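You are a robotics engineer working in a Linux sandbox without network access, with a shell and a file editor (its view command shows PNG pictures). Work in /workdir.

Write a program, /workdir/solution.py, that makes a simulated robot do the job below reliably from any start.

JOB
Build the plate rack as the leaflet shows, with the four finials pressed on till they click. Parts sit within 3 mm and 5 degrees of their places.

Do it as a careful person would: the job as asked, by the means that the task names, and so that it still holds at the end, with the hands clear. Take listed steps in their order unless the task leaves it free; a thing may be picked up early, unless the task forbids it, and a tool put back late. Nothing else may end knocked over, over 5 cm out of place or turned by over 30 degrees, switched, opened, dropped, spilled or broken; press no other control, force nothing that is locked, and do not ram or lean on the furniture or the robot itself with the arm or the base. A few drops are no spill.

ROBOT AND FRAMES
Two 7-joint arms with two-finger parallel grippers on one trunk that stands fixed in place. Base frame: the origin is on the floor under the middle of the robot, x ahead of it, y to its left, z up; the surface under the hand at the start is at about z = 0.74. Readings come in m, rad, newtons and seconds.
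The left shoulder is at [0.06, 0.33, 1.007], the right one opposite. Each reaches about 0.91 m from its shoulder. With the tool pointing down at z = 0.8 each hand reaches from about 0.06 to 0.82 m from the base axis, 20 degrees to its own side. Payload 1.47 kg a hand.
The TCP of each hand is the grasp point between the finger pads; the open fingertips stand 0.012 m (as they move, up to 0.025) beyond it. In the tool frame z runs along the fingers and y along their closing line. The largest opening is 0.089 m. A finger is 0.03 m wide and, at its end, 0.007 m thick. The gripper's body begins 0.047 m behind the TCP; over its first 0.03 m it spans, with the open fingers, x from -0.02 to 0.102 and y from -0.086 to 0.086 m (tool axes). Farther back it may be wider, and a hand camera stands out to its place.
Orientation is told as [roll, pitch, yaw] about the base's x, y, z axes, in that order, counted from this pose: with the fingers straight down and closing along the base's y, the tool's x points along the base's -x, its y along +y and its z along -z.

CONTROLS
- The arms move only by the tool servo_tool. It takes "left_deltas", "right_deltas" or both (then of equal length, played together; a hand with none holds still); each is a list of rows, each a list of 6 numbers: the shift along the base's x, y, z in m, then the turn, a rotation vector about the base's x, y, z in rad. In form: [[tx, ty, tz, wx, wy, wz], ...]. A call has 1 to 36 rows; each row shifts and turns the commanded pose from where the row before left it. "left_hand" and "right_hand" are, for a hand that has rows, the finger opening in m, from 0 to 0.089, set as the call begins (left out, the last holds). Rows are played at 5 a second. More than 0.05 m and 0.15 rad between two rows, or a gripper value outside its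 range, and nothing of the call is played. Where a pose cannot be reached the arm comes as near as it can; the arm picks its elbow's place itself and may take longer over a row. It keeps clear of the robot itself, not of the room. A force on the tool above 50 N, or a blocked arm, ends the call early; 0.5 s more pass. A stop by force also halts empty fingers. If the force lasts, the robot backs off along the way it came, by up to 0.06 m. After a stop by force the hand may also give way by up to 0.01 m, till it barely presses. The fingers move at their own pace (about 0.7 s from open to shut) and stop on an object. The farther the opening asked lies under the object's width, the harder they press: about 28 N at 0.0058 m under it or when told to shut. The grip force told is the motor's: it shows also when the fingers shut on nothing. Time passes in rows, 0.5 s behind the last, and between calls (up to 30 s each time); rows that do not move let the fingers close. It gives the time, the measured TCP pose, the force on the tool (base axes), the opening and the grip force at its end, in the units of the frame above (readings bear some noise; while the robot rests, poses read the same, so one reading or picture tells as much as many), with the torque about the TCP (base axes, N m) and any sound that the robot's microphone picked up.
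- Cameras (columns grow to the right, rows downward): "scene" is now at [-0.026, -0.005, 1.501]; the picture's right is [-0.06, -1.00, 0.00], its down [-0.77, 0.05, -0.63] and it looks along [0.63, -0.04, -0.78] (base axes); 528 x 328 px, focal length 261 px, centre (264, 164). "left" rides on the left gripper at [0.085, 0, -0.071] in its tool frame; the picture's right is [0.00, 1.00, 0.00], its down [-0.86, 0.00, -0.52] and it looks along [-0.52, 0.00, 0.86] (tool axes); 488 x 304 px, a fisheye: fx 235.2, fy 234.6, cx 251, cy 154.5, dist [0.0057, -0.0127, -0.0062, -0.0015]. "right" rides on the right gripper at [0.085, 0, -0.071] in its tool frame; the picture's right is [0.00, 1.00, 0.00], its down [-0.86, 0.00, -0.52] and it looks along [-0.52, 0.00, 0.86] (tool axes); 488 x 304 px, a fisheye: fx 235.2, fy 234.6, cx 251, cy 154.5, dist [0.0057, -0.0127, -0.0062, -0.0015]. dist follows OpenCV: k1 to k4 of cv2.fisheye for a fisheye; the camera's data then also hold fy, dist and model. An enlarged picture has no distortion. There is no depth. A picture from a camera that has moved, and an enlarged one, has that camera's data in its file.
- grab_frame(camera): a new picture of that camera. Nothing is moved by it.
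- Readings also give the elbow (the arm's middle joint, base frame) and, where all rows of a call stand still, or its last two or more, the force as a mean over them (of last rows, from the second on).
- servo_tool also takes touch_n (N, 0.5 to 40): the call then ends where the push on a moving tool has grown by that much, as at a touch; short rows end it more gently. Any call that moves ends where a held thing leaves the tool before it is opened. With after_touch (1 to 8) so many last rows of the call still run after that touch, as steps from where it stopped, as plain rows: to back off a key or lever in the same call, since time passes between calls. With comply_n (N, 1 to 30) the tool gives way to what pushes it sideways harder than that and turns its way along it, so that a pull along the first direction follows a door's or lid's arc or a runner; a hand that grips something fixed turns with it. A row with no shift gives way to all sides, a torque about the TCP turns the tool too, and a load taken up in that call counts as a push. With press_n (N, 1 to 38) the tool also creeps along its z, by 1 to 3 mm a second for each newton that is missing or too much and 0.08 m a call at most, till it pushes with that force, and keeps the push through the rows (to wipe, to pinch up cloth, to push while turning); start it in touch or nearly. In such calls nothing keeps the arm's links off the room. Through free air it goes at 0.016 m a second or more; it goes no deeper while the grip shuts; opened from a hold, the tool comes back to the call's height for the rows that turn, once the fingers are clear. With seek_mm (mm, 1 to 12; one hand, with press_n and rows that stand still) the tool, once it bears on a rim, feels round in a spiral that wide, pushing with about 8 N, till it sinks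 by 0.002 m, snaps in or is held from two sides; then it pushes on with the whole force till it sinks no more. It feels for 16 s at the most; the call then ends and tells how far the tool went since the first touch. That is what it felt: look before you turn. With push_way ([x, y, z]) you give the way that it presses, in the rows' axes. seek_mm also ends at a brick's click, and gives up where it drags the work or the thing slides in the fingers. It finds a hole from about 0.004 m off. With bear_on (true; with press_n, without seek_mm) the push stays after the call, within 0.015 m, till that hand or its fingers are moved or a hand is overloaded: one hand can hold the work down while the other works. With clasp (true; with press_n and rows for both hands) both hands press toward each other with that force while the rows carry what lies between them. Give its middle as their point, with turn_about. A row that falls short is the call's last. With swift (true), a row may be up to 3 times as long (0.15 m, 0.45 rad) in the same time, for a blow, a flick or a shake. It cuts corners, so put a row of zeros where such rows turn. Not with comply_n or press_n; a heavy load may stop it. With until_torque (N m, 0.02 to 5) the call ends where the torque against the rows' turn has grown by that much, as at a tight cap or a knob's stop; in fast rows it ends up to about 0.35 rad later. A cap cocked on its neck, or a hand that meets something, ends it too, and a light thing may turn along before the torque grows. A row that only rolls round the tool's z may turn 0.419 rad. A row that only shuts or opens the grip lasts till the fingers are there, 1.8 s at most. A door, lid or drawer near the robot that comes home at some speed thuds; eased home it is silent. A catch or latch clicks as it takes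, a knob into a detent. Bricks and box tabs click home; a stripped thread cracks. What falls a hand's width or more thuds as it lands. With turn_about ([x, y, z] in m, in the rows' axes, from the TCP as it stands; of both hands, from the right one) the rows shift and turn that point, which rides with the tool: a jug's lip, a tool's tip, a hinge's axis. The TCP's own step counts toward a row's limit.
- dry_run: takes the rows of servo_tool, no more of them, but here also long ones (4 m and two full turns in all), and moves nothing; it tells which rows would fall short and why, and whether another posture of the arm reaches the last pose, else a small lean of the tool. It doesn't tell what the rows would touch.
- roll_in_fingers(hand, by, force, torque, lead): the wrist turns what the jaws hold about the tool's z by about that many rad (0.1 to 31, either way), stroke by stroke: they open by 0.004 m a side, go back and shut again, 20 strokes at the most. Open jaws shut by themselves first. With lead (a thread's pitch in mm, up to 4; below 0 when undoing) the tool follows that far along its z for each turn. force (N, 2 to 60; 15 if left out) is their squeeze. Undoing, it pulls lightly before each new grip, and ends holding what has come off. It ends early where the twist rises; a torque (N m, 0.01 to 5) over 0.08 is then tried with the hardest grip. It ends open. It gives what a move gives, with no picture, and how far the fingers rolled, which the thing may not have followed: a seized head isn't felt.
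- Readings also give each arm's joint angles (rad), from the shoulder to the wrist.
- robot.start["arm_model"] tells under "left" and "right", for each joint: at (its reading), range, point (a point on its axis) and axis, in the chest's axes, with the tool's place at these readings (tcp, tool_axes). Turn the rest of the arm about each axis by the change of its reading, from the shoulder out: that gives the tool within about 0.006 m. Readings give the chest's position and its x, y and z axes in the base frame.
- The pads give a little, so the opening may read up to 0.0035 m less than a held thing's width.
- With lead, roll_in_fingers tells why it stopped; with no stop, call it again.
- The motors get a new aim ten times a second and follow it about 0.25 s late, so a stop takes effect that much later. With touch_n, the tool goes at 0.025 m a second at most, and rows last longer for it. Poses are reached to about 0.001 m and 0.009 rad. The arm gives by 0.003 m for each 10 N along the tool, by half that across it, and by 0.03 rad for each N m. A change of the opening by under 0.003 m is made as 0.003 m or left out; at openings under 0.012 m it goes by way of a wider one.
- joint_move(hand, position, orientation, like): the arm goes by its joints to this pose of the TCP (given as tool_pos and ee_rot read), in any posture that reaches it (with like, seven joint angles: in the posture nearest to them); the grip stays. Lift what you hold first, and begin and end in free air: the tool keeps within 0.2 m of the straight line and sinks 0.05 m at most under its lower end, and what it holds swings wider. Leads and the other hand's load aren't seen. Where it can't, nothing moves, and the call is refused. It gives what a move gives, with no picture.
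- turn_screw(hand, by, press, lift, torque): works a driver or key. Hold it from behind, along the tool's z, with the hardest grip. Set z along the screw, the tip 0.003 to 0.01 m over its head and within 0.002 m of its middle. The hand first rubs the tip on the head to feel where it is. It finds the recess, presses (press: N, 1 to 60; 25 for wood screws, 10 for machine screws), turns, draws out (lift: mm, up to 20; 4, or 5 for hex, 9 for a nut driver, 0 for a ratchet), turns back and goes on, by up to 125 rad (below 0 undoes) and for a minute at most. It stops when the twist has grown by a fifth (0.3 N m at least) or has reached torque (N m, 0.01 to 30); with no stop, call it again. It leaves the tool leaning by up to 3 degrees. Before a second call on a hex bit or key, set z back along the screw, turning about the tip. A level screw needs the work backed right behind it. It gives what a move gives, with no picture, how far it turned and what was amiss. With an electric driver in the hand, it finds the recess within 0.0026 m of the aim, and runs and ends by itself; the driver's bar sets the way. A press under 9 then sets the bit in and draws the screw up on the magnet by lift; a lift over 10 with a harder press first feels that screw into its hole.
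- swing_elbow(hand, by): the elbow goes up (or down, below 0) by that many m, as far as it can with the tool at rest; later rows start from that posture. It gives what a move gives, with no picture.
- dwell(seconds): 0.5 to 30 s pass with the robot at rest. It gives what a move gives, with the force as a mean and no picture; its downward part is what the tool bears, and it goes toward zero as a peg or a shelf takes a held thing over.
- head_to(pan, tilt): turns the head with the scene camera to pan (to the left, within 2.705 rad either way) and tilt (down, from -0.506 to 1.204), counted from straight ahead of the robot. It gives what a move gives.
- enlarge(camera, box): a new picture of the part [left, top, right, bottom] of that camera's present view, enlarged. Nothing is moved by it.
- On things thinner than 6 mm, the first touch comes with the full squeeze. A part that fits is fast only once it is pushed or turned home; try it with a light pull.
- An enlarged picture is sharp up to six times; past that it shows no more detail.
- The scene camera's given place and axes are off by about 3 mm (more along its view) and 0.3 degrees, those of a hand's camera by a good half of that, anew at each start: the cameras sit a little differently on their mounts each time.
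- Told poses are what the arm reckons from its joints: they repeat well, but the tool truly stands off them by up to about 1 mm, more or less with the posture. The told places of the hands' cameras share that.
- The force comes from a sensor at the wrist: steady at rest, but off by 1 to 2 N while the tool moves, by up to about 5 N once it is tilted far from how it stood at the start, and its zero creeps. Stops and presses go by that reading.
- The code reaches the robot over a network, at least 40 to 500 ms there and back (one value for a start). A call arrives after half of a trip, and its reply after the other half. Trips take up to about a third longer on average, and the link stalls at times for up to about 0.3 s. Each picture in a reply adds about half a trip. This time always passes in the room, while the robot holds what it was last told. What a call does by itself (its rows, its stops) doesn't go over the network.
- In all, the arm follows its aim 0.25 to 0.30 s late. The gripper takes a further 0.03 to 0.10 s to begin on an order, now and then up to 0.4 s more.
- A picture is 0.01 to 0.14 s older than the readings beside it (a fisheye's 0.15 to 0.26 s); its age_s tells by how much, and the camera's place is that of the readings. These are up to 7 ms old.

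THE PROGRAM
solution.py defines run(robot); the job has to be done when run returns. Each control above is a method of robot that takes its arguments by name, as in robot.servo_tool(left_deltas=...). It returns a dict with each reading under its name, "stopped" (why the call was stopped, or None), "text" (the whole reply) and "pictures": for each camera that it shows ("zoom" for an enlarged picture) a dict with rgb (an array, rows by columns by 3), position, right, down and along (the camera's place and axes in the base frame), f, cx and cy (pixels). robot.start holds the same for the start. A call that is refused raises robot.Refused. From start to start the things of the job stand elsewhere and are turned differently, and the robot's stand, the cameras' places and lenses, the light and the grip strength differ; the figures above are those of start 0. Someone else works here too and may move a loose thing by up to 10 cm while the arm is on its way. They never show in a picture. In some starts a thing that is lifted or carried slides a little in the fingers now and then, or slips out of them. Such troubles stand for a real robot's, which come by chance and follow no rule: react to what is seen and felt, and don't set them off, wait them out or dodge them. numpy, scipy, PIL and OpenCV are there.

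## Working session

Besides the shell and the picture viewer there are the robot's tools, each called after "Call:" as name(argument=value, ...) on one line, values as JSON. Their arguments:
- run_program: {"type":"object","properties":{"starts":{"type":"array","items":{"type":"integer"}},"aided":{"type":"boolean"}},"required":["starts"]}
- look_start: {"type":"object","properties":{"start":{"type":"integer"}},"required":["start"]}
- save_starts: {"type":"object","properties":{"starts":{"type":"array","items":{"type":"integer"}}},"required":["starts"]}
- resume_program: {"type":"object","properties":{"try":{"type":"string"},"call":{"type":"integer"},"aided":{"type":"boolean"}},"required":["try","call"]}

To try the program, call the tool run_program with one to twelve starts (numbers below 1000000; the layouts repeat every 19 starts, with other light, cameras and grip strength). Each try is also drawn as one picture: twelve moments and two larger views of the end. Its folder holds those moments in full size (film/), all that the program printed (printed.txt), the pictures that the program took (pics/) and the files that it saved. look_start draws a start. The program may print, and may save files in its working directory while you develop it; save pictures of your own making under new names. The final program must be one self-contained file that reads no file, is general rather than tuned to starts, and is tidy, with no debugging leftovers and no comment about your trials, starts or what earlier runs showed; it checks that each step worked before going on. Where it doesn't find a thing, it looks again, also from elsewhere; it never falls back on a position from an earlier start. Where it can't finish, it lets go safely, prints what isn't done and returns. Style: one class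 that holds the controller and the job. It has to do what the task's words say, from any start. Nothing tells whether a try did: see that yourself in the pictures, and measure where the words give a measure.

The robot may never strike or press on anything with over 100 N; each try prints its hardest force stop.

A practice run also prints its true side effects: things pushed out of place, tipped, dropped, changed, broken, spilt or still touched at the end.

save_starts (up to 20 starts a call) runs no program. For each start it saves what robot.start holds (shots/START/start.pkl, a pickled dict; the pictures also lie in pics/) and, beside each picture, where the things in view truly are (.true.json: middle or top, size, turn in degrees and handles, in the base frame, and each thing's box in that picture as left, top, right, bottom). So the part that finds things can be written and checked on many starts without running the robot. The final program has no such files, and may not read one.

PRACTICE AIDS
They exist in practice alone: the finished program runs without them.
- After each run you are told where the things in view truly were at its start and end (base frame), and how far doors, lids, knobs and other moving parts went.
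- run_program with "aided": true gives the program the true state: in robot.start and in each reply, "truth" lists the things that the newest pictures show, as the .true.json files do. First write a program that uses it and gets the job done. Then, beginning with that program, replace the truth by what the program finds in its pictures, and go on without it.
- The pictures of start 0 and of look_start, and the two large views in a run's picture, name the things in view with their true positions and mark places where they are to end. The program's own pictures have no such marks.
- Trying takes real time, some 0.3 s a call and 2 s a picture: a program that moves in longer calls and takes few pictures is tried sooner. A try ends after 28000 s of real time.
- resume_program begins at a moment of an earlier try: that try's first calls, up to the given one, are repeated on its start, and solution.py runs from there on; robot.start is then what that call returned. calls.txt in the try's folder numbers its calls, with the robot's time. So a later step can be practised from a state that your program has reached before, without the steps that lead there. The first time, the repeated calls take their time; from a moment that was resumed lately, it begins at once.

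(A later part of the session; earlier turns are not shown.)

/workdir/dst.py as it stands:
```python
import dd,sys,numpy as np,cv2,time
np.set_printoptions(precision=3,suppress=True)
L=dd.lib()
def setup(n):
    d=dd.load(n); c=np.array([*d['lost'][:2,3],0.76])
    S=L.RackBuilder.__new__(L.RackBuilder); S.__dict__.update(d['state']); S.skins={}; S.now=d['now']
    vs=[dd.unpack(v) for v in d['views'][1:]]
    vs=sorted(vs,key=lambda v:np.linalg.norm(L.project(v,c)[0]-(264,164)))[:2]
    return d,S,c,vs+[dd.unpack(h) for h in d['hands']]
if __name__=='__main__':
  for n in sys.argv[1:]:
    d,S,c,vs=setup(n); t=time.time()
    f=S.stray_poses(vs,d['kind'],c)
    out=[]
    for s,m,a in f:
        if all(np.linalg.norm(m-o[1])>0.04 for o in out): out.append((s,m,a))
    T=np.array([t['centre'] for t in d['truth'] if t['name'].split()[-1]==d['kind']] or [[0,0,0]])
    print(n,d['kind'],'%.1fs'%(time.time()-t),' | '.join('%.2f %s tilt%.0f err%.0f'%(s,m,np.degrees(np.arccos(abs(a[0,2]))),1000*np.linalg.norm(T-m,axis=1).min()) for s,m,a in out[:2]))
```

```bash
cd /workdir && sed -n 260,510p src/f_job.py; cat src/z_dev.py inject.py
```

```text
                foot = self.base.pose @ pose(slot)
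                return pose(foot[:3, 3] - part.pose[:3, 3] + self.tool(hand)[:3, 3], seated[:3, :3])
        raise RuntimeError(f'the {part.kind} does not come to rest over its place')

    def insert(self, slot):
        """Lowers the held part into its slot, lets it go there and presses it home."""
        part, hand = self.held, self.held.hand
        for _ in range(4):
            seated = self.align(slot)
            over = self.aim[hand]
            lifts = np.arange(0, ENTRY[part.kind], 0.0005)
            early = next((lift for lift in lifts
                          if self.clearance(raised(seated, lift), part.width, [part]) > 0.0012), None)
            if early is None:
                raise RuntimeError(f'the fingers are in the way of the {part.kind}')
            if self.lower(seated, early):
                break
            self.glide(hand, over, pace=0.008)
        else:
            raise RuntimeError(f'the {part.kind} does not go into its place')
        self.let_go(hand, part.width + 0.009)
        part.pose, part.state, part.slot = self.base.pose @ pose(slot), 'started', slot
        clear = raised(seated, max(ENTRY[part.kind] + 0.012, 0.04))
        self.move(hand, (raised(self.aim[hand], 0.008), 0.004), (clear, 0.015))
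        if part.kind == 'dowel':
            part.pose = raised(part.pose, ENTRY['dowel'] - 0.004)
            self.tamp(part, 0.022)
        if part.kind == 'dowel' or (part.kind == 'finial' and not self.clicked):
            self.tamp(part)
        self.check_seat(part)

    def height_of(self, part):
        """How far the highest end of a part stands over its place."""
        place = self.base.pose @ pose(part.slot)
        ends = [(x, 0, 0) for x in (PITCHES[0], PITCHES[-1])] if part.kind in BOARDS else [(0, 0, 0)]
        return abs(apply(part.pose, ends)[:, 2] - place[2, 3]).max()

    def check_seat(self, part):
        """Counts a part as built if the pictures show it in its place."""
        views = [self.look_at(camera, [part], 0.04) for camera in (self.working, 'scene')]
        self.refit(views, self.rack_group(0.001))
        doubt = FIXED if part.kind == 'dowel' else 0.003
        if self.refit(views, self.seat_group(part, doubt), 0.4) is False or self.height_of(part) > 0.003:
            raise RuntimeError(f'the {part.kind} does not sit in its place')
        part.pose, part.state = self.base.pose @ pose(part.slot), 'built'

    def finish(self, part):
        """Looks again at a part whose seating went wrong, and presses it home if it is in its slot."""
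        views = self.scout(centre_of(part), 0.17 if part.kind in BOARDS else 0.1)
        self.refit(views, self.rack_group())
        doubt = 0.015 if part.kind == 'dowel' else 0.005
        if not self.refit(views, self.seat_group(part, doubt), 0.6):
            return self.forget(part)
        if part.kind in BOARDS and self.height_of(part) > 0.003:
            part.state = 'loose'
            return None
        if part.kind == 'dowel' and 0.009 < self.height_of(part) < 0.018:
            self.straighten(part)
        if part.kind == 'dowel' and self.height_of(part) > 0.03:
            self.tamp(part, 0.022)
        if part.kind in TURNED:
            self.tamp(part)
        part.pose, part.state = self.base.pose @ pose(part.slot), 'built'
        return None

    def straighten(self, part):
        """Pinches a dowel's top from two sides, so that its foot swings over the base's hole."""
        for spin in (-2, 2):
            tools = ((hand, twins('dowel', part.pose, bearing(hand, part.pose))[spin] @ grip.pose)
                     for grip in grips('dowel') if grip.usual for hand in SIDE)
            for hand, tool in tools:
                if reachable(hand, raised(tool, 0.03)) and self.clearance(tool, 0.02, [part]) > 0:
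                    self.use(hand)
                    self.travel(hand, raised(tool, 0.03), grip=0.02)
                    self.feel(hand, (tool, 0.004), force=3.0)
                    self.set_grip(hand, 0.0)
                    self.set_grip(hand, 0.02)
                    self.glide(hand, raised(tool, 0.03), pace=0.01)
                    break

    def lower(self, seated, early):
        """Feels the held part onto the rack and pushes it down. Returns if it has gone in."""
        part, hand = self.held, self.held.hand
        entry, free = ENTRY[part.kind], self.force(hand)

        def depth():
            return seated[2, 3] + entry - self.tool(hand)[2, 3]

        legs = [(raised(seated, entry + 0.005), 0.004), (raised(seated, entry - 0.005), 0.002)]
        if part.kind in ('post', 'rail', 'strip'):
            legs += [(raised(seated, early + 0.004), 0.005), (raised(seated, early - 0.003), 0.002)]
        self.feel(hand, *legs, force=4.0)
        self.clicked = False
        if part.kind == 'dowel':
            self.push(hand, raised(seated, entry - 0.013), 22, free)
            self.push(hand, raised(seated, early), 8, free, 0.024)
        elif part.kind == 'finial':
            self.push(hand, raised(seated, -0.002), 17, free)
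        elif 0.004 < depth() < entry - early - 0.002:
            self.push(hand, raised(seated, early), 16, free)
        self.ease(hand)
        return depth() > {'dowel': 0.008, 'finial': 0.002}.get(part.kind, entry - early - 0.003)

    def push(self, hand, goal, force, free, stride=0.005):
        """Pushes straight down to a goal, till it clicks or needs more than that force."""
        sunk = 0.0
        for _ in range(36):
            tool, load = self.tool(hand), self.force(hand) - free
            left = tool[2, 3] - goal[2, 3]
            if left < 0.0008 or load[2] > force or self.clicked:
                return
            # The arm gives sideways under load; this keeps the fingertips on their line.
            wanted = pose(0.0003 * load * (1, 1, 0)) @ raised(goal, left)
            straight = wanted @ inverse(tool) @ self.aim[hand]
            step = min(left + 0.0005, max(2 * sunk, 0.003), stride)
            self.move(hand, (squared(raised(straight, -step)), max(0.002, step / 5)))
            sunk = tool[2, 3] - self.tool(hand)[2, 3]

    def ease(self, hand):
        """Takes the push off the tool without moving it."""
        if length(self.tool(hand)[:3, 3] - self.aim[hand][:3, 3]) > 0.002:
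            self.move(hand, (self.tool(hand), 0.004))

    def tamp(self, part, leave=0.0):
        """Presses on a part's top with the shut fingers until it is that much over its place."""
        place = self.base.pose @ pose(part.slot)
        top = apply(place, (TURNED[part.kind][-1, 1] + leave) * UP)
        proud = max(part.pose[2, 3] - place[2, 3] - leave, 0.0)
        ways = sorted(itertools.product(SIDE, (0, 0.1, 0.2, 0.35, 0.5, 0.65), (0, -0.6, 0.6)),
                      key=lambda way: way[1] + 0.6 * (way[0] != self.working))
        for hand, tilt, off in ways:
            axes = tool_axes(bearing(hand, place) + off, tilt)
            edge = -0.0135 if tilt and part.kind == 'dowel' else 0.0
            down = pose(top - axes @ (edge, 0, fingertip(0)), axes)
            over = raised(down, proud + 0.006)
            if (reachable(hand, over) and stretch(hand, over) < 0.62
                    and self.clearance(raised(down, 0.004), 0.0, [part]) > 0.002):
                break
        else:
            raise RuntimeError(f'no hand can press on the {part.kind}')
        self.use(hand)
        self.travel(hand, over, grip=0.0)
        free, self.clicked = self.force(hand), False
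        self.feel(hand, (down, 0.004), force=3.0)
        if leave:
            self.push(hand, down, 40, free, 0.012)
        else:
            self.push(hand, raised(down, -0.002), 40, free)
        short = self.tool(hand)[2, 3] - down[2, 3]
        self.ease(hand)
        self.move(hand, (raised(down, 0.012 + short), 0.006))
        part.pose = raised(place, leave + short)
        if short > 0.0025 and not (part.kind == 'finial' and self.clicked):
            raise RuntimeError(f'the {part.kind} does not go down')

    # ------------------------------------------------------------------ the job

    def open_slots(self, kind):
        filled = [part.slot for part in self.all_of(kind, state='built')]
        return [slot for slot in SLOTS[kind] if slot not in filled]

    def best_way(self, part):
        """The cheapest plan that takes a part, as it lies, to an open slot: (plan, slot) or None."""
        askew = abs(roll_of(part.pose)) > 0.2 if part.kind in BOARDS else off_kilter(part)
        if askew and part.kind not in ('post', 'dowel'):
            return None
        slots = sorted(self.open_slots(part.kind), key=lambda slot: (slot[1], slot[0]))
        ways = ((self.plan(part, self.base.pose @ pose(slot)), slot) for slot in slots)
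        ways = (way for way in ways if way[0])
        return min(ways, key=lambda way: way[0].cost, default=None) if part.kind == 'finial' else next(ways, None)

    def is_on_rack(self, part):
        points = self.part_skin(part.kind, part.pose) * (1, 1, 0) + self.table * UP
        return distance(points, solids('base', self.base.pose)[0]).min() < 0.002

    def add_part(self, kind):
        """Takes the handiest part of a kind to an open slot, or does what that needs first."""
        self.take_stock()
        for part in self.all_of(*SLOTS, state='started'):
            return self.finish(part)
        if length(self.site[:2, 3] - self.base.pose[:2, 3]) > 0.025:
            return self.make_room()
        self.site = self.base.pose

        def rank(part):
            if kind in ('post', 'dowel'):
                return not self.is_on_rack(part), part.state == 'stored', part.pose[:2, 3] @ (1, 0.2)
            way = self.best_way(part)
            return not self.is_on_rack(part), way[0].cost if way else np.inf

        parts = sorted((part for part in self.all_of(kind) if part.state != 'built'), key=rank)
        for part in parts:
            way = self.best_way(part)
            if way:
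                self.pick(part, self.base.pose @ pose(way[1]), way[0])
                return self.insert(way[1])
            if self.shift_aside(part):
                return None
        return self.dig_out(parts[0])

    def recover(self):
        """Takes the working hand out of the way after a failed step, and looks at the table anew."""
        hand = self.working
        if hand is not None:
            self.aim[hand] = self.tool(hand)
            if self.held is None and 0.003 < self.opening(hand) < 0.03:
                self.set_grip(hand, self.opening(hand) + 0.004)
            self.glide(hand, self.drawn_in(hand, raised(self.aim[hand], 0.05)), pace=0.012)
        self.survey()
        if self.held is not None:
            self.put_away()

    def persist(self, step, tries=6):
        """Does a step; if it fails, recovers and does it again, in ever more varied ways."""
        for attempt in range(tries):
            self.unrest = 0.4 * max(0, attempt - 1)
            try:
                if attempt:
                    self.recover()
                return step()
            except (RuntimeError, self.robot.Refused) as trouble:
                print(f'Trouble: {trouble}.')
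        raise RuntimeError('the same step failed again and again')

    def get_ready(self):
        if self.base is None:
            self.survey()
        self.calibrate()

    def build(self):
        self.unfold()
        self.persist(self.get_ready)
        self.persist(self.survey)
        self.persist(self.make_room)
        self.assemble()

    def assemble(self):
        for kind, slots in SLOTS.items():
            for _ in range(2 * len(slots) + 16):
                if self.open_slots(kind):
                    self.persist(lambda: self.add_part(kind))
            if self.open_slots(kind):
                raise RuntimeError(f'a {kind} cannot be brought to its place')
        self.use(None)


def run(robot):
    RackBuilder(robot).build()


# ---- development tracing (not part of the final program)
import time as _time, traceback as _tb, os as _os, pickle as _pk
np.set_printoptions(precision=4, suppress=True, linewidth=200)
_log = open('trace.txt', 'w', buffering=1)
_depth = [0]; _PICKLE = True
_npic = [0]
def _f(a):
    if isinstance(a, SimpleNamespace):
        if hasattr(a, 'kind'): return f"{a.kind}@{_f(a.pose)}"
        if hasattr(a, 'take'): return f"plan({a.hand} c={a.cost:.2f} o={a.opening:.3f} w={a.width:.3f} take={_f(a.take)})"
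        return 'ns'
    if isinstance(a, np.ndarray) and a.shape == (4, 4):
        p = ' '.join(f'{x:.4f}' for x in a[:3, 3])
        if a[2, 2] < -0.05: return f"[{p} h{np.degrees(heading_of(a)):.1f} t{np.degrees(np.arccos(min(1,-a[2,2]))):.1f}]"
        return f"[{p} y{np.degrees(yaw_of(a)):.1f} l{np.degrees(lean_of(a)):.1f}]"
    if isinstance(a, (float, np.floating)): return f'{a:.4f}'
    if isinstance(a, (tuple, list)): return '(' + ','.join(map(_f, a)) + ')'
    return str(a) if isinstance(a, (str, int, np.ndarray, type(None))) else type(a).__name__
def _say(s): _log.write('  ' * _depth[0] + s + '\n')
def _trace(name):
    old = getattr(RackBuilder, name)
    def new(self, *a, **k):
        _say(f"{name} {' '.join(map(_f, a))} t={self.now['time']:.0f}")
        if name in ("add_part", "recover") and _depth[0] == 0 and _PICKLE:
            _pk.dump({k: v for k, v in self.__dict__.items() if k not in ('robot', 'skins')}, open(f'st{_ncall[0]:03d}.pkl', 'wb'))
        _depth[0] += 1
        try: r = old(self, *a, **k)
        finally: _depth[0] -= 1
        if r is not None: _say(f'  ={_f(r)}')
        if name in ('survey', 'calibrate'):
            _say('  things ' + ' '.join(_f(t) for t in self.things if t.state == 'loose' or t.kind in ('base', 'holder')))
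        if name == 'calibrate': _say(f"  table {self.table:.4f} mounts { {c: (m * 1000).round(1).tolist() for c, m in self.mount.items()} }")
        return r
    setattr(RackBuilder, name, new)
for _n in _TRACE:
    if hasattr(RackBuilder, _n): _trace(_n)
_call = RackBuilder.call
_ncall = [0]
def _call2(self, control, **k):
    r = _call(self, control, **k)
    h = 'left' if 'left_deltas' in k else 'right' if 'right_deltas' in k else None
    if h:
        extra = [l for l in r['text'].split('\n') if any(w in l for w in ('reach', 'click', 'thud', 'ound'))]
        _say(f"#{_ncall[0]} {h[0]} n{len(k[h + '_deltas'])} {'T%.1f' % k['touch_n'] if 'touch_n' in k else ''} {_f(self.tool(h))} F{self.force(h)} o{self.opening(h)} {(r['stopped'] or '').replace('stopped in row','STOP').replace(' hand): the force on the tool changed by as much as was asked','touch').split(';')[0]} {' '.join(extra)[:200]}")
    return r
RackBuilder.call = _call2
_fit = RackBuilder.fit
def _fit2(self, views, groups, *a, **k):
    ms = _fit(self, views, groups, *a, **k)
    tag = ''
    if len(views) <= 3:
        ims = []
        for v in views:
            im = np.clip(v.rgb, 0, 255).astype(np.uint8).copy()
            for m in ms:
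                if m.view is v:
                    for u, ok in zip(project(v, apply(m.group.frame, m.local))[0], m.trust * (abs(m.miss) < 1.2)):
                        cv2.circle(im, (int(u[0] * 16), int(u[1] * 16)), 14, (0, 0, 255) if ok > 0.5 else (255, 0, 0), -1, cv2.LINE_AA, 4)
            ims.append(np.pad(im, ((0, 488 - im.shape[0]), (0, 0), (0, 0))))
        _npic[0] += 1; tag = f'ov{_npic[0]:03d}'
        cv2.imwrite(tag + '.jpg', np.hstack(ims)[..., ::-1], [cv2.IMWRITE_JPEG_QUALITY, 88])
    _say(f"fit {tag} " + ' | '.join(f"{g.things[0].kind} q{g.quality:.2f} n{g.count} d{(untwist(inverse(g.start) @ g.frame) * 1000).round(1)}" for g in groups))
    return ms
RackBuilder.fit = _fit2
_seen = []
_words = set()
def _truth(t):
    m = np.array(t.get('centre') or (0, 0, 0), float)
    if not any(n == t.get('name') and length(m - p) < 0.003 and abs(t['tilt'] - a) < 2 for n, p, a in _seen):
        _seen.append((t.get('name'), m, t['tilt']))
        _say(f"TRUTH {t['name'].split()[-1]} {m} y{t['yaw']:.0f} t{t['tilt']} {t['foot_top_z']}")
class _Robot:
    def __init__(s, r): s._r = r; s.start = r.start; s.Refused = r.Refused
    def __getattr__(s, n):
        f = getattr(s._r, n)
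        def g(**k):
            _ncall[0] += 1
            r = f(**k)
            for i, t in enumerate(r.get('truth') or []):
                _truth(t)
            for l in r.get('text', '').split('\n'):
                if 'heard' in l: _say('SOUND ' + l)
                w = l.split(':')[0]
                if w not in _words and len(w) < 40: _words.add(w); _say('WORD ' + l[:150])
            return r
        return g
_run = run
def run(robot):
    t = _time.time()
    try: _run(_Robot(robot))
    except Exception:
        _say(_tb.format_exc()); print(_tb.format_exc()[-160:])
    print('real', round(_time.time() - t), 'cpu', round(_time.process_time()))

_P = dict(post=0.45, rail=0.45, dowel=0.25, strip=0.45, finial=0.45)
_align, _assemble = RackBuilder.align, RackBuilder.assemble
def _align2(S, slot):
    part = S.held
    if not hasattr(S, '_rng'):
        S._rng = np.random.default_rng(int(S.lens['scene']['rgb'].sum()) % 100000); S._drops = 0
    if S._drops < 8 and S._rng.random() < _P[part.kind] * (0.3 if getattr(S, '_just', False) else 1):
        S._drops += 1; S._just = True
        def glide(hand, *goals, pace=0.04, grip=None):
            path = [S.aim[hand]]
            for g in goals: path += between(path[-1], g, pace)
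            k = int(S._rng.integers(0, min(len(path), 14)))
            S.move(hand, *[(p, 0.05) for p in path[1:k + 1]])
            S.held = None; S.forget(part)
            _say(f'INJECT {_f(part)}')
            S.move(hand, *[(p, 0.05) for p in path[k + 1:k + 4]], grip=part.width + 0.012, rest=1)
            raise RuntimeError(f'INJ {part.kind}')
        S.glide = glide
        try: S.travel(part.hand, raised(S.base.pose @ pose(slot) @ inverse(part.grip), ENTRY[part.kind] + 0.014))
        finally: del S.glide
    S._just = False
    return _align(S, slot)
RackBuilder.align = _align2
_persist = RackBuilder.persist
RackBuilder.persist = lambda S, step: _persist(S, step, 5)
def _assemble2(S):
    for _ in range(4):
        try: return _assemble(S)
        except RuntimeError as e:
            kind = next(k for k in SLOTS if S.open_slots(k)); print('GAVE UP', kind, e); _say('GAVEUP')
            if kind in ('post', 'rail') or S.held: return
            S.recover()
            rest = [p for p in S.all_of(kind) if p.state != 'built']
            if len(S.all_of(kind)) == len(SLOTS[kind]): S.forget(max(rest, key=off_kilter))
            SLOTS[kind].remove(S.open_slots(kind)[-1])
RackBuilder.assemble = _assemble2
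_print = print
def print(*a):
    s = ' '.join(map(str, a)); _say('PRINT ' + s); _print(s.replace('Trouble: ', '')[:160])
```

```bash
cd /workdir && cat kin.py; cat ev.sh seg.sh; ls runs | tail -20; grep -h "PRINT" runs/019_*/trace.txt | sed 's/^ *//' | cut -c1-200 | sort | uniq -c | sort -rn | head -50
```

```text
import numpy as np, pickle
from scipy.spatial.transform import Rotation as Rot
class Arm:
    def __init__(s,m,chest):
        s.at=np.array(m['at']);s.rng=np.array(m['range']);s.pt=np.array(m['point'])+chest;s.ax=np.array(m['axis']);s.ax/=np.linalg.norm(s.ax,axis=1)[:,None]
        s.tcp=np.array(m['tcp'])+chest; s.R=np.array(m['tool_axes']).T
    def fk(s,q):
        R=np.eye(3);t=np.zeros(3);P=[];A=[]
        for i in range(7):
            p=R@s.pt[i]+t;a=R@s.ax[i];P.append(p);A.append(a)
            Ri=Rot.from_rotvec(a*(q[i]-s.at[i])).as_matrix()
            R=Ri@R;t=Ri@(t-p)+p
        return R@s.tcp+t,R@s.R,np.array(P),np.array(A)
if __name__=='__main__':
    np.set_printoptions(precision=4,suppress=True)
    for k in (0,1):
      st=pickle.load(open(f'shots/{k}/start.pkl','rb'))
      for h in('left','right'):
        a=Arm(st['arm_model'][h],np.array([0,0,1.007]))
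        p,R,P,A=a.fk(np.zeros(7));print(h,p,'\n',R,'\n',np.c_[P,A])
#!/bin/bash
# ev.sh run from-pattern nth lines : event-level trace (no moves, no fits)
f=runs/$1/trace.txt
n=$(grep -n "$2" $f | sed -n ${3:-1}p | cut -d: -f1)
tail -n +$n $f | grep -v "^ *fit  \|^ *fit ov\|^ *#\|^ *=\[\|^ *=(\|WORD\|  things\|^ *survey\|^ *add_part\|=True\|^ *scout\|^ *find_stray\|^ *check_part\|^ *align" | sed -E "s/^ +/ /; s/0\.([0-9]{3})[0-9]/.\1/g; s/ +/ /g; s/TRUTH/T/; s/take=\[[^]]*\]//; s/ t=[0-9]+//" | head -${4:-20} | cut -c1-${5:-130}
#!/bin/bash
# seg.sh run pattern nth lines [width]
f=runs/$1/trace.txt
n=$(grep -n "$2" $f | sed -n ${3:-1}p | cut -d: -f1)
tail -n +$n $f | grep -v "^ *fit  \|^ *=plan\|^ *=\[" | sed -E "s/^ +/ /; s/0\.([0-9]{4})/.\1/g; s/ +/ /g; s/TRUTH/T/; s/\(lefttouch|\(righttouch//" | head -${4:-20} | cut -c1-${5:-110}
017_start2
017_start4
017_start6
017_start9
018_start0
018_start1
018_start11
018_start2
018_start3
018_start4
018_start5
018_start9
019_start0
019_start1
019_start11
019_start2
019_start3
019_start4
019_start5
019_start9
     12 PRINT Trouble: INJ post.
     11 PRINT Trouble: the left hand did not reach its place.
      8 PRINT Trouble: a finial is nowhere to be seen.
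      6 PRINT Trouble: a dowel is nowhere to be seen.
      6 PRINT Trouble: INJ dowel.
      6 PRINT GAVE UP dowel the same step failed again and again
      5 PRINT Trouble: the fingers met something on their way to a rail.
      4 PRINT Trouble: the fingers met something on their way to a post.
      4 PRINT Trouble: no hand gets at a post.
      4 PRINT Trouble: a post is nowhere to be seen.
      4 PRINT GAVE UP post the same step failed again and again
      3 PRINT Trouble: the fingers met something on their way to a dowel.
      3 PRINT Trouble: INJ rail.
      2 PRINT Trouble: there is no free way for the left hand.
      2 PRINT Trouble: the dowel in the hand and the rack cannot be made out.
      2 PRINT Trouble: a dowel is not where it was seen.
      2 PRINT Trouble: INJ finial.
      2 PRINT GAVE UP finial the same step failed again and again
      1 PRINT real 716 cpu 117
      1 PRINT real 715 cpu 85
      1 PRINT real 5374 cpu 538
      1 PRINT real 487 cpu 68
      1 PRINT real 470 cpu 66
      1 PRINT real 3273 cpu 362
      1 PRINT real 1222 cpu 166
      1 PRINT real 1009 cpu 229
      1 PRINT Trouble: there is no free way for the right hand.
      1 PRINT Trouble: the right hand did not reach its place.
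      1 PRINT Trouble: the left arm was stopped: stopped in row 3 (left hand): the arm was blocked (hand on the other arm); the commanded pose is now the measured one.
      1 PRINT Trouble: the dowel does not sit in its place.
      1 PRINT Trouble: a strip is not where it was seen.
      1 PRINT Trouble: a rail is not where it was seen.
      1 PRINT Trouble: a dowel slipped out of the fingers.
      1 PRINT GAVE UP rail the same step failed again and again
```

```bash
cd /workdir && for s in 0 1 2; do echo == $s; grep -n -B5 "PRINT Trouble: the \(left\|right\) hand did not" runs/019_start$s/trace.txt | sed -E "s/ +/ /g" | cut -c1-330 | head -14; done
```

```text
== 0
548- TRUTH dowel [ 0.679 -0.047 0.944] y-115 t1 [0.886, 1.001]
549- #284 l n15 [0.6779 -0.0467 1.0174 h-30.9 t20.6] F[-0.2 -0.2 -0.2] o0.0128 left hand out of reach, approached as far as the arm can: row 12 (row 12: joint 1 at its end (1 is at the shoulder); short by 0.025 m and 0.035 rad)
550- TRUTH dowel [ 0.68 -0.05 0.943] y-115 t1 [0.886, 1.001]
551- #285 l n3 [0.6785 -0.0491 1.0166 h-30.8 t20.6] F[-0.4 0.1 -0.1] o0.0128 left hand out of reach, approached as far as the arm can: row 1 (row 1: joint 1 at its end (1 is at the shoulder); short by 0.026 m and 0.035 rad)
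552- #286 l n3 [0.6784 -0.0492 1.0166 h-30.9 t20.6] F[-0.4 0.4 0. ] o0.0128 left hand out of reach, approached as far as the arm can: row 1 (row 1: joint 1 at its end (1 is at the shoulder); short by 0.025 m and 0.035 rad)
553:PRINT Trouble: the left hand did not reach its place.
--
556- #287 l n7 [0.6780 -0.0481 1.0201 h-30.8 t20.6] F[-0.3 0. 0.2] o0.0128 left hand out of reach, approached as far as the arm can: row 1 (row 1: joint 1 at its end (1 is at the shoulder); short by 0.006 m and 0.0 rad)
557- TRUTH dowel [ 0.679 -0.049 0.95 ] y-115 t0 [0.892, 1.007]
558- #288 l n6 [0.6778 -0.0483 1.0231 h-30.8 t20.6] F[-0.1 -0.1 0. ] o0.0128 left hand out of reach, approached as far as the arm can: row 1 (row 1: joint 1 at its end (1 is at the shoulder); short by 0.009 m and 0.0 rad)
559- TRUTH dowel [ 0.678 -0.048 0.953] y-115 t1 [0.895, 1.01]
560- #289 l n6 [0.6768 -0.0471 1.0260 h-30.9 t20.6] F[-0.2 0.1 -0.3] o0.0128 left hand out of reach, approached as far as the arm can: row 1 (row 1: joint 1 at its end (1 is at the shoulder); short by 0.008 m and 0.0 rad)
561:PRINT Trouble: the left hand did not reach its place.
--
== 1
954- set_down [0.6933 -0.0600 0.7402 y0.0 l0.0] t=1017
955- TRUTH dowel [0.728 0.087 0.829] y-82 t69 [0.8, 0.858]
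956- #554 l n28 [0.6995 0.0760 0.8682 h21.8 t8.1] F[-0.1 0.2 0.3] o0.0124 left hand out of reach, approached as far as the arm can: row 8 (row 8: the arm is stretched; short by 0.004 m and 0.052 rad)
957- #555 l n19 [0.6998 0.0763 0.8685 h21.8 t8.0] F[-0.2 0.2 0.5] o0.0124 left hand out of reach, approached as far as the arm can: row 1 (row 1: the arm is stretched; short by 0.006 m and 0.087 rad)
958- #556 l n19 [0.6992 0.0759 0.8685 h22.3 t8.6] F[-0.2 0.1 0.6] o0.0124 left hand out of reach, approached as far as the arm can: row 1 (row 1: the arm is stretched; short by 0.006 m and 0.087 rad)
959:PRINT Trouble: the left hand did not reach its place.
== 2
284- TRUTH post [0.665 0.055 0.895] y21 t86 [0.875, 0.916]
285- #143 r n33 [0.6882 -0.0012 0.9177 h-67.1 t23.3] F[-0.1 -0.8 -0.4] o0.0125 right hand out of reach, approached as far as the arm can: row 5 (row 5: the arm is stretched; short by 0.003 m and 0.07 rad)
286- #144 r n28 [0.6881 -0.0013 0.9179 h-66.2 t22.6] F[ 0.2 -0.8 -0.5] o0.0125 right hand out of reach, approached as far as the arm can: row 1 (row 1: the arm is stretched; short by 0.003 m and 0.07 rad)
287- TRUTH post [0.662 0.054 0.893] y21 t85 [0.871, 0.915]
288- #145 r n27 [0.6869 -0.0010 0.9163 h-65.7 t22.1] F[ 0.2 -1.1 -0.4] o0.0125 right hand out of reach, approached as far as the arm can: row 1 (row 1: the arm is stretched; short by 0.003 m and 0.087 rad)
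289:PRINT Trouble: the right hand did not reach its place.
--
319-add_part post t=326
320- pick post@[0.2715 -0.2400 0.7398 y-0.0 l0.0] [0.6883 0.0957 0.7478 y83.0 l0.0] plan(left c=0.22 o=0.033 w=0.013 take=[-0.0014 0.0037 0.1364 h-69.6 t20.1]) t=326
321- #160 l n23 [0.2612 0.1120 0.9790 h-26.6 t11.1] F[0.6 0.1 0.4] o0.0328 left hand out of reach, approached as far as the arm can: row 12 (row 12: the arm would meet the other arm; short by 0.006 m and 0.017 rad)
322- #161 l n11 [0.2621 0.0877 0.9758 h-29.5 t11.8] F[ 0. -0.5 -0.4] o0.0328 left hand out of reach, approached as far as the arm can: row 1 (row 1: the arm would meet the other arm; short by 0.015 m and 0.035 rad)
323- #162 l n11 [0.2619 0.0878 0.9755 h-29.5 t11.7] F[ 0.1 -0.1 -0.2] o0.0328 left hand out of reach, approached as far as the arm can: row 1 (row 1: the arm would meet the other arm; short by 0.036 m and 0.087 rad)
324:PRINT Trouble: the left hand did not reach its place.
--
```

```bash
cd /workdir && python3 kin.py | head -24; head -c 1500 runs/019_start1/calls.txt; ls runs/019_start1 | grep -v "^ov\|^st" 
```

```text
left [-0.0408  0.3301  1.8892] 
 [[-1.     -0.0001  0.0001]
 [ 0.0001 -1.     -0.0001]
 [ 0.0001 -0.0001  1.    ]] 
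 [[ 0.06    0.33    1.007   0.      0.     -1.    ]
 [ 0.06    0.33    1.007  -0.      1.      0.    ]
 [ 0.06    0.3299  1.3    -0.0001 -0.     -1.    ]
 [ 0.1126  0.33    1.2999  0.0001  1.      0.    ]
 [ 0.0351  0.33    1.6424 -0.0001  0.     -1.    ]
 [ 0.0351  0.33    1.6424  0.0001  1.      0.0001]
 [-0.0409  0.3301  1.7394 -0.0001  0.0001 -1.    ]]
right [-0.0412 -0.33    1.8893] 
 [[-1.      0.0001 -0.0002]
 [-0.0001 -1.      0.0001]
 [-0.0002  0.0001  1.    ]] 
 [[ 0.06   -0.33    1.007   0.      0.      1.    ]
 [ 0.06   -0.33    1.007  -0.0001  1.      0.    ]
 [ 0.06   -0.33    1.2999 -0.     -0.      1.    ]
 [ 0.1125 -0.33    1.3    -0.      1.     -0.0001]
 [ 0.035  -0.33    1.6425 -0.0002  0.      1.    ]
 [ 0.035  -0.33    1.6425 -0.0002  1.     -0.0001]
 [-0.0411 -0.33    1.7395 -0.0002  0.0001  1.    ]]
left [-0.0411  0.33    1.8893] 
 [[-1.      0.0002 -0.0001]
1 3.1 s joint_move
2 7.5 s joint_move
3 8.7 s head_to
4 9.8 s dwell
5 9.9 s grab_frame
6 10.0 s enlarge
7 10.1 s enlarge
8 10.2 s enlarge
9 10.3 s enlarge
10 10.4 s enlarge
11 10.6 s enlarge
12 25.5 s enlarge
13 31.2 s servo_tool
14 31.3 s enlarge
15 34.7 s servo_tool
16 36.0 s servo_tool
17 36.0 s enlarge
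18 39.5 s servo_tool
19 39.6 s enlarge
20 45.7 s servo_tool
21 46.9 s servo_tool
22 51.4 s servo_tool
23 51.4 s enlarge
24 54.3 s servo_tool
25 54.4 s enlarge
26 57.3 s servo_tool
27 57.3 s enlarge
28 62.0 s servo_tool
29 62.1 s grab_frame
30 62.2 s enlarge
31 62.3 s enlarge
32 62.4 s enlarge
33 62.5 s enlarge
34 62.6 s enlarge
35 62.8 s enlarge
36 83.0 s servo_tool
37 84.2 s servo_tool
38 84.2 s enlarge
39 85.4 s servo_tool
40 88.2 s servo_tool
41 89.5 s servo_tool
42 91.1 s servo_tool
43 93.7 s servo_tool
44 96.5 s servo_tool
45 97.5 s servo_tool
46 99.7 s servo_tool
47 99.8 s enlarge
48 103.9 s servo_tool
49 109.0 s servo_tool
50 109.0 s enlarge
51 110.2 s servo_tool
52 113.0 s servo_tool
53 114.0 s servo_tool
54 115.7 s servo_tool
55 117.5 s servo_tool
56 120.1 s servo_tool
57 121.1 s servo_tool
58 123.3 s servo_tool
59 123.4 s enlarge
60 125.7 s servo_tool
61 125.7 s enlarge
62 126.9 s servo_tool
63 129.8 s servo_tool
64 130.9 s servo_tool
65 132.6 s servo_tool
66 134.0 s servo_tool
67 136.7 s servo_tool
68 137.8 s servo_tool
69 139.9 s servo_tool
70 140.0 s enlarge
71 143.8 s servo_tool
72 143.9 s enlarge
73 144.0 s enlarge
74 146.0 s servo_tool
75 149.4 s servo_tool
calls.txt
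film
film.png
pics
printed.txt
solution.py
trace.txt
```

```bash
cd /workdir && grep -n "PRINT" runs/019_start3/trace.txt | cut -c1-100; ./ev.sh 019_start3 "INJECT" 1 40 150
```

```text
138:PRINT Trouble: INJ post.
305:PRINT Trouble: a post is nowhere to be seen.
449:PRINT Trouble: a post is nowhere to be seen.
586:PRINT Trouble: a post is nowhere to be seen.
719:PRINT Trouble: a post is nowhere to be seen.
720:PRINT GAVE UP post the same step failed again and again
722:PRINT real 1222 cpu 166
 INJECT post@[.615 -.080 .790 y98.7 l0.3]
 T post [ 0.687 -0.161 0.754] y162 t93 [0.736, 0.772]
PRINT Trouble: INJ post.
recover
 T post [ 0.766 -0.167 0.752] y176 t90 [0.736, 0.768]
 hunt post
 =post@[.498 .036 .744 y174.6 l87.1]
 =post@[.500 .076 .747 y175.1 l90.7]
PRINT Trouble: a post is nowhere to be seen.
recover
 hunt post
 =post@[.498 -.147 .744 y-1.9 l87.2]
PRINT Trouble: a post is nowhere to be seen.
recover
 hunt post
 =post@[.500 .047 .747 y174.2 l91.0]
PRINT Trouble: a post is nowhere to be seen.
recover
 hunt post
 =post@[.500 -.135 .747 y2.8 l91.6]
PRINT Trouble: a post is nowhere to be seen.
PRINT GAVE UP post the same step failed again and again
GAVEUP
PRINT real 1222 cpu 166
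```

```bash
cd /workdir && sed -n 139,200p runs/019_start3/trace.txt | grep -v "^ *#" | sed -E "s/ +/ /g" | cut -c1-200; ls runs/019_start3/pics | sed -n 1,200p | grep -v json | tr '\n' ' ' | cut -c1-1500; cat dpl.py | head -40; cat mont.py
```

```text
recover t=137
 TRUTH post [ 0.766 -0.167 0.752] y176 t90 [0.736, 0.768]
 survey t=141
 fit base q0.99 n673 d[-0.4 -3.4 -0. -0. -0. -0.7]
 fit holder q0.87 n2074 d[ 0. -0.1 -0. -0. 0. -0.6]
 fit batten q0.97 n209 d[-0. 0.2 0. -0. -0. 0. ]
 fit rail q1.00 n317 d[ 0.2 -0.7 0.1 -5.6 -0.3 -0.2]
 fit rail q1.00 n518 d[-0.1 0.1 0.2 0. 0.1 -0. ]
 fit strip q0.94 n209 d[ 1. -1.1 -0.8 -8.4 -1.7 0.6]
 fit strip q0.92 n217 d[-1.4 0.3 -2.1 -3.2 1.1 0.6]
 fit finial q0.83 n29 d[ 0.1 -0.1 -0. -0. 0. 0. ]
 fit finial q0.88 n77 d[ 0.1 -0.1 -0. 0. -0. 0. ]
 fit finial q0.93 n30 d[ 0.1 -0.2 0. 0. 0. 0. ]
 fit finial q0.90 n30 d[ 0.3 -0.5 0. 0. 0. 0. ]
 things base@[0.5712 -0.0672 0.7392 y89.6 l0.0] holder@[0.5591 0.2492 0.7392 y-90.1 l0.0] rail@[0.6179 -0.3297 0.7480 y-0.1 l0.2] rail@[0.6185 -0.2722 0.7475 y-0.1 l0.2] strip@[0.5804 -0.3938 0.7463 y
add_part post t=145
 hunt post t=145
 scout [ 0.615 -0.0806 0.7592] 0.2000 t=145
 =(ns,ns,ns)
 find_stray (ns,ns,ns) post [ 0.615 -0.0806 0.7592] 0.2500 0.5500 t=171
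 fit ov011 post q0.61 n116 d[ -6.7 1.2 1.3 -56.1 59.2 -0. ]
 fit ov012 post q0.69 n126 d[-6. -3.4 1.2 35.6 65.1 -0. ]
 fit ov013 post q0.64 n131 d[ 1.9 -6.4 -1.2 -75.5 14.7 0.1]
 fit ov014 post q0.65 n130 d[ 1.9 6.4 -0.3 40.1 -23.7 -0. ]
 fit ov015 post q0.68 n111 d[ -6.8 0.5 -2.8 -11.9 46.1 0. ]
 fit ov016 post q0.68 n121 d[-6.3 1.4 -1.9 -4.8 62.8 -0. ]
 =post@[0.4984 0.0364 0.7446 y174.6 l87.1]
 scout [ 0.4961 -0.0294 0.748 ] 0.1060 t=171
 =(ns,ns,ns)
 find_stray (ns,ns,ns) post [ 0.4961 -0.0294 0.748 ] 0.1060 0.6500 t=198
 fit ov017 post q0.48 n178 d[ 3.1 -0.2 1.1 76.4 -11.5 -0. ]
 fit ov018 post q0.36 n179 d[ 4.1 0.4 -4.7 27.6 42.7 0. ]
 fit ov019 post q0.35 n187 d[-3.3 0.2 0.7 53.7 -7.3 -0. ]
 fit ov020 post q0.45 n149 d[-7.4 1.2 -3.2 92.9 27.3 0. ]
 fit ov021 post q0.44 n148 d[-7.5 -0.6 -5.6 26.8 63.5 -0. ]
 fit ov022 post q0.41 n180 d[ -3.5 -1.8 1.4 51.2 -36. -0. ]
 scout [ 0.5398 -0.7863 0.7592] 0.2000 t=198
 =(ns,ns,ns)
 find_stray (ns,ns,ns) post [ 0.5398 -0.7863 0.7592] 0.2500 0.5500 t=214
 fit ov023 post q0.31 n222 d[ 0.3 1.3 -1.9 4.5 25.1 0. ]
 fit ov024 post q0.33 n223 d[-0.3 -0.7 2.5 -1.4 -8.4 -0. ]
 fit ov025 post q0.29 n247 d[ 1.1 2.1 0.7 -1.9 4. 0. ]
 fit ov026 post q0.28 n245 d[-3.8 -1.8 0.4 15.1 11.9 -0. ]
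 fit ov027 post q0.35 n246 d[ 0.5 -2.6 2.9 0.4 34.2 -0. ]
 fit ov028 post q0.34 n250 d[ 0.7 3.1 -1. 7.3 -25.3 0. ]
000_left.png 000_right.png 000_scene.png 006_scene.png 007_zoom.png 008_zoom.png 009_zoom.png 010_zoom.png 011_zoom.png 012_zoom.png 013_zoom.png 016_zoom.png 019_zoom.png 022_zoom.png 027_zoom.png 029_zoom.png 032_zoom.png 035_scene.png 036_zoom.png 037_zoom.png 038_zoom.png 039_zoom.png 040_zoom.png 041_zoom.png 044_zoom.png 045_zoom.png 054_zoom.png 055_zoom.png 061_zoom.png 073_scene.png 074_zoom.png 075_zoom.png 076_zoom.png 077_zoom.png 078_zoom.png 079_zoom.png 080_zoom.png 084_zoom.png 089_zoom.png 092_zoom.png 095_zoom.png 100_zoom.png 103_zoom.png 105_zoom.png 107_zoom.png 110_zoom.png 113_zoom.png 118_zoom.png 121_zoom.png 123_zoom.png 127_zoom.png 129_zoom.png 131_zoom.png 135_zoom.png 137_zoom.png 140_zoom.png 143_zoom.png 145_zoom.png 149_zoom.png 153_zoom.png 155_zoom.png 158_zoom.png 162_zoom.png 164_zoom.png 166_zoom.png 171_zoom.png 173_zoom.png 177_zoom.png 181_zoom.png 185_scene.png 186_zoom.png 187_zoom.png 188_zoom.png 189_zoom.png 190_zoom.png 191_zoom.png 192_zoom.png 195_zoom.png 201_zoom.png 204_zoom.png 206_zoom.png 210_zoom.png 212_zoom.png 214_zoom.png 216_zoom.png 218_zoom.png 221_zoom.png 225_zoom.png 228_zoom.png 231_zoom.png 234_zoom.png 236_zoom.png 238_zoom.png 242_zoom.png 244_zoom.png 246_zoom.png 249_zoom.png 251_zoom.png 255_zoom.png 258_zoom.png 
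import dd,sys,numpy as np,time,pickle,os
from dst import *
NEED=dict(post=4,rail=2,dowel=8,strip=2,finial=4)
def tl(t): return 'h%.0f t%.0f r%.0f'%(np.degrees(L.heading_of(t)),np.degrees(np.arctan2(t[2,0],-t[2,2])),np.degrees(np.arcsin(t[2,1])))
for st in sys.argv[1:]:
    for n in [dd.name(f) for f in dd.files() if dd.name(f).split('.')[0]==st or dd.name(f)==st]:
        d,S,c,vs=setup(n); kind=d['kind']; S.last_seen={}; S.unrest=0
        f=f'data/stray{n}.pkl'
        if not os.path.exists(f): pickle.dump(S.find_stray(vs,kind,c,0.25,0.6),open(f,'wb'))
        p=pickle.load(open(f,'rb'))
        if p is None: print(n,kind,'none'); continue
        S.things.append(p); S.settle(p); t=time.time(); out=[]
        def pick(part,goal,plan,aside=False):
            out.append('%s %s c%.2f w%.0f take %s give %s -> %s l%.0f'%('' if part is p else 'OTHER '+part.kind,plan.hand[0],plan.cost,plan.width*1000,tl(S.levelled(part)@plan.take),tl(goal@L.inverse(plan.hold)),goal[:2,3] if aside else 'slot',np.degrees(L.lean_of(goal)))); S.cur=part
        def set_down(spot): S.cur.pose=spot; S.cur.pose=S.levelled(S.cur); S.cur.state='loose'
        S.pick,S.set_down=pick,set_down
        def drag(part):
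            w=S.drag_way(part)
            if w: out.append('DRAG %s %s %s'%(w[0][0],tl(w[1]),w[2][:2])); part.pose=L.pose(w[2]*(0.5 if part.kind in L.TURNED and np.linalg.norm(w[2])<0.05 else 1))@part.pose
            return w is not None
        S.drag=drag
        head='%s %s %s l%.0f z%.0f %s'%(n,kind,L.centre_of(p),np.degrees(L.lean_of(p.pose)),1000*(L.lowest(kind,p.pose)-S.table),p.state)
        try:
            for _ in range(7):
                w=S.best_way(p)
                if w: pick(p,S.base.pose@L.pose(w[1]),w[0]); break
                if not S.shift_aside(p): S.dig_out(p)
        except RuntimeError as e: out.append(str(e))
        print(head,'%.0fs'%(time.time()-t),'|'.join(out),flush=True)
import sys
from PIL import Image, ImageDraw
def mont(files,out,cols=3,scale=1.0):
    ims=[Image.open(f).convert('RGB') for f in files]
    ims=[i.resize((int(i.width*scale),int(i.height*scale)),Image.LANCZOS) for i in ims]
    w=max(i.width for i in ims);h=max(i.height for i in ims)
    rows=(len(ims)+cols-1)//cols
    W=Image.new('RGB',(w*cols,h*rows))
    for k,i in enumerate(ims):
        W.paste(i,((k%cols)*w,(k//cols)*h))
        ImageDraw.Draw(W).text(((k%cols)*w+2,(k//cols)*h+2),files[k].split('/')[-1][:-4],fill=(255,255,0))
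    W.save(out)
if __name__=='__main__':
    mont(sys.argv[4:],sys.argv[1],int(sys.argv[2]),float(sys.argv[3]))
```

```bash
cd /workdir/runs/019_start3 && python3 ../../mont.py /workdir/m.png 3 0.9 pics/073_scene.png pics/079_zoom.png pics/078_zoom.png pics/084_zoom.png pics/089_zoom.png pics/092_zoom.png; grep -n "^ *scout\|hunt" trace.txt | sed -E 's/ +/ /g' | head -14
```

```text
158: hunt post t=145
159: scout [ 0.615 -0.0806 0.7592] 0.2000 t=145
174: scout [ 0.4961 -0.0294 0.748 ] 0.1060 t=171
189: scout [ 0.5398 -0.7863 0.7592] 0.2000 t=198
201: scout [ 0.7527 -0.1257 0.7592] 0.2000 t=214
210: scout [0.6472 0.2869 0.7592] 0.2000 t=241
223: scout [0.3449 0. 0.7592] 0.2000 t=265
236: scout [0.3449 0.34 0.7592] 0.2000 t=286
249: scout [ 0.3449 -0.34 0.7592] 0.2000 t=310
263: scout [0.6349 0. 0.7592] 0.2000 t=333
278: scout [0.4948 0.011 0.7464] 0.1060 t=356
292: scout [ 0.6349 -0.34 0.7592] 0.2000 t=381
323: hunt post t=418
324: scout [ 0.615 -0.0806 0.7592] 0.2000 t=418
```

View /workdir/m.png

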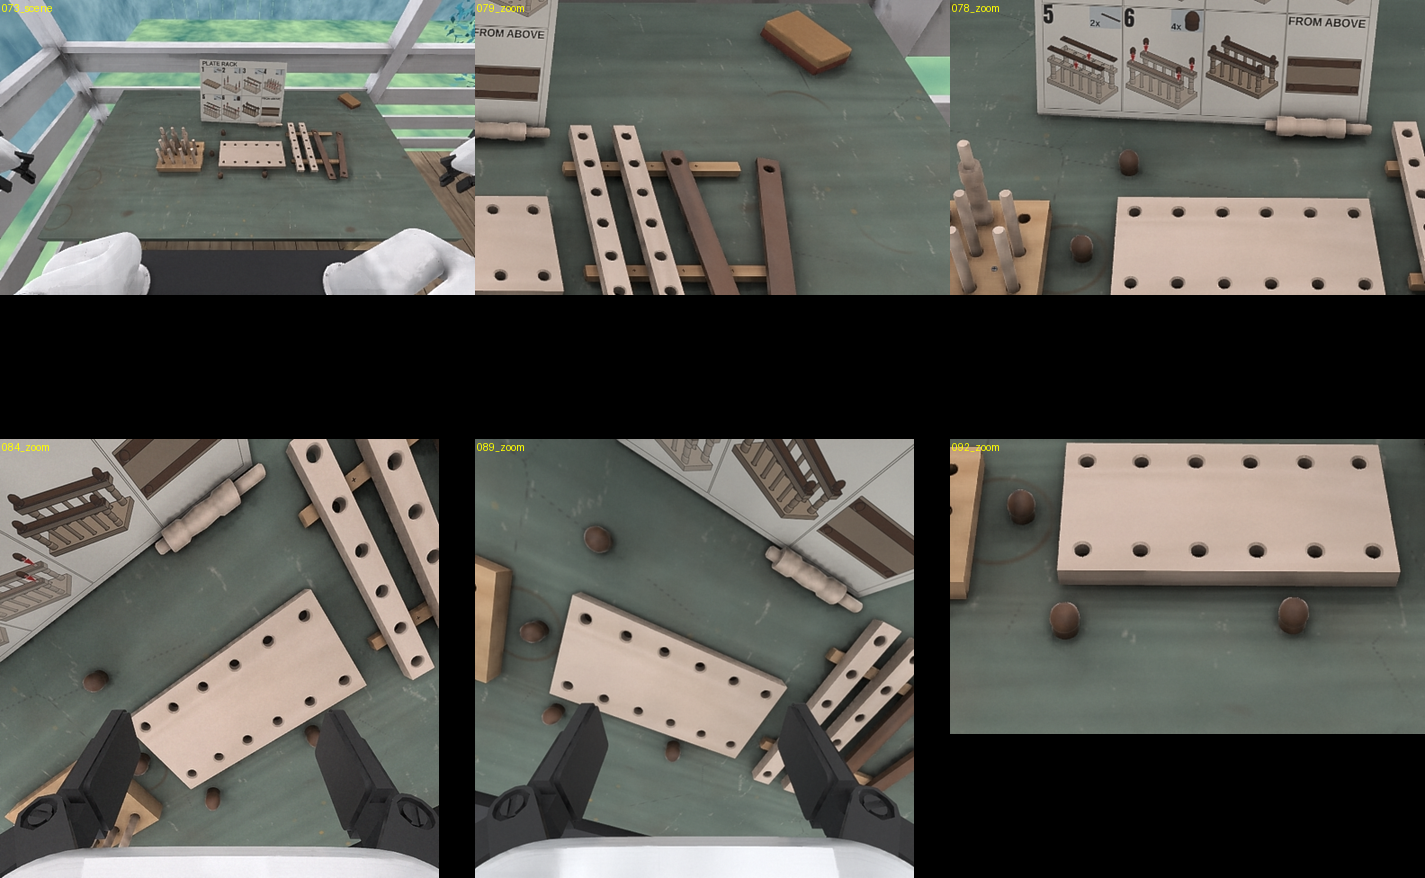

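```bash
cd /workdir && ./ev.sh 019_start11 "INJECT" 1 30 170; ./seg.sh 019_start11 "PRINT Trouble: the fingers met" 1 1; n=$(grep -n "PRINT Trouble: the fingers met" runs/019_start11/trace.txt | head -1 | cut -d: -f1); sed -n $((n-12)),${n}p runs/019_start11/trace.txt | sed -E 's/ +/ /g' | cut -c1-200
```

```text
 INJECT post@[.610 .000 .776 y93.3 l0.6]
 T post [0.611 0.002 0.814] y-144 t2 [0.748, 0.881]
PRINT Trouble: INJ post.
recover
 T post [0.609 0.002 0.814] y-144 t0 [0.748, 0.88]
 hunt post
 =post@[.610 .002 .747 y-27.7 l0.3]
 =post@[.610 .002 .747 y103.4 l0.1]
 settle post@[.610 .002 .747 y103.4 l0.1]
 pick post@[.610 .002 .747 y103.4 l0.1] [.605 .001 .747 y93.6 l0.0] plan(left c=0.00 o=0.033 w=0.013 )
 T post [0.61 0.002 0.849] y-144 t0 [0.783, 0.915]
 insert (-.125,-.050,.008)
 T post [0.604 0.002 0.842] y-144 t0 [0.776, 0.908]
 T post [0.609 0.003 0.836] y-144 t0 [0.77, 0.902]
 check_seat post@[.609 .002 .747 y93.6 l0.0]
 pick post@[.651 .428 .751 y-90.0 l0.0] [.593 .252 .747 y93.5 l0.0] plan(left c=0.00 o=0.033 w=0.013 )
 T post [0.653 0.428 0.853] y-90 t0 [0.787, 0.92]
 insert (.125,-.050,.008)
 T post [0.629 0.357 0.931] y-97 t0 [0.865, 0.998]
 INJECT post@[.628 .357 .864 y104.3 l0.2]
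 T post [0.629 0.324 0.824] y-103 t30 [0.76, 0.888]
PRINT Trouble: INJ post.
recover
 T post [0.627 0.28 0.752] y2 t90 [0.738, 0.766]
 hunt post
 =post@[.625 .347 .751 y1.9 l89.8]
 =post@[.625 .347 .751 y1.9 l89.8]
 settle post@[.625 .347 .751 y1.9 l89.8]
 shift_aside post@[.625 .347 .751 y1.9 l89.8]
 pick post@[.625 .347 .751 y1.9 l89.8] [.680 .306 .751 y-90.0 l90.0] plan(left c=2.50 o=0.044 w=0.024 )
PRINT Trouble: the fingers met something on their way to a post.
 fit ov124 post q0.98 n328 d[ -1.9 -2.6 2.5 22.9 -28.8 -0. ]
 fit ov125 post q0.89 n305 d[-1.4 2.2 16.3 21.2 27.8 0. ]
 =post@[0.6254 0.3470 0.7518 y1.9 l89.8]
 settle post@[0.6254 0.3470 0.7518 y1.9 l89.8] t=465
 shift_aside post@[0.6254 0.3470 0.7517 y1.9 l89.8] t=465
 pick post@[0.6254 0.3470 0.7517 y1.9 l89.8] [0.6800 0.3060 0.7518 y-90.0 l90.0] plan(left c=2.50 o=0.044 w=0.024 take=[0.0022 0.0135 0.0220 y-99.1 l90.0]) t=465
 #195 l n14 [0.6264 0.3264 0.8155 h-88.0 t0.3] F[0.1 0.6 0.8] o0.0446 
 check_part left post@[0.6254 0.3470 0.7517 y1.9 l89.8] t=480
 fit ov126 post q0.94 n186 d[-0.7 -0.1 0. -0. -0. -2.3]
 #198 l n2 [0.6253 0.3262 0.8052 h-88.0 t0.3] F[0. 0.9 0.8] o0.0446 
 WORD stopped in row 8 (left hand): the force on the tool changed by as much as was asked; the commanded pose now lies on the row's line, as far along as th
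 #199 l n11 T3.5 [0.6269 0.3256 0.7801 h-88.0 t0.3] F[0.3 0.7 0.9] o0.0446 STOP 8 (lefttouch 
PRINT Trouble: the fingers met something on their way to a post.
```

```bash
cd /workdir/runs/019_start11 && grep "things" trace.txt | tail -4 | head -1 | cut -c1-900; grep -n "T3.5" trace.txt | tail -4 | sed -E 's/ +/ /g'; ls film; python3 ../../mont.py /workdir/m.png 1 1.0 ov126.jpg
```

```text
    things base@[0.5480 0.1233 0.7398 y93.6 l0.0] holder@[0.6033 0.4511 0.7398 y-90.0 l0.0] rail@[0.6607 -0.1307 0.7568 y-0.0 l0.4] rail@[0.6592 -0.0730 0.7584 y-0.1 l1.2] strip@[0.6797 -0.1953 0.7363 y0.4 l12.2] strip@[0.6747 -0.2841 0.7466 y13.8 l4.0] finial@[0.4091 0.3013 0.7398 y0.0 l0.0] finial@[0.4374 0.3612 0.7398 y-0.0 l0.0] finial@[0.4005 0.1549 0.7398 y0.0 l0.0] finial@[0.7234 0.4382 0.7398 y-0.0 l0.0]
448: #199 l n11 T3.5 [0.6269 0.3256 0.7801 h-88.0 t0.3] F[0.3 0.7 0.9] o0.0446 STOP 8 (lefttouch 
475: #214 l n11 T3.5 [0.6267 0.3249 0.7800 h-88.1 t0.2] F[0.1 0.4 1.6] o0.0446 STOP 8 (lefttouch 
502: #228 l n11 T3.5 [0.6258 0.3251 0.7801 h-88.1 t0.2] F[-0.4 0.6 1.3] o0.0446 STOP 7 (lefttouch 
528: #242 l n11 T3.5 [0.6262 0.3252 0.7802 h-88.3 t0.3] F[-0.2 1. 1.5] o0.0446 STOP 8 (lefttouch 
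00_0s.png
01_34s.png
02_61s.png
03_94s.png
04_132s.png
05_178s.png
06_235s.png
07_294s.png
08_351s.png
09_439s.png
10_524s.png
11_578s.png
```

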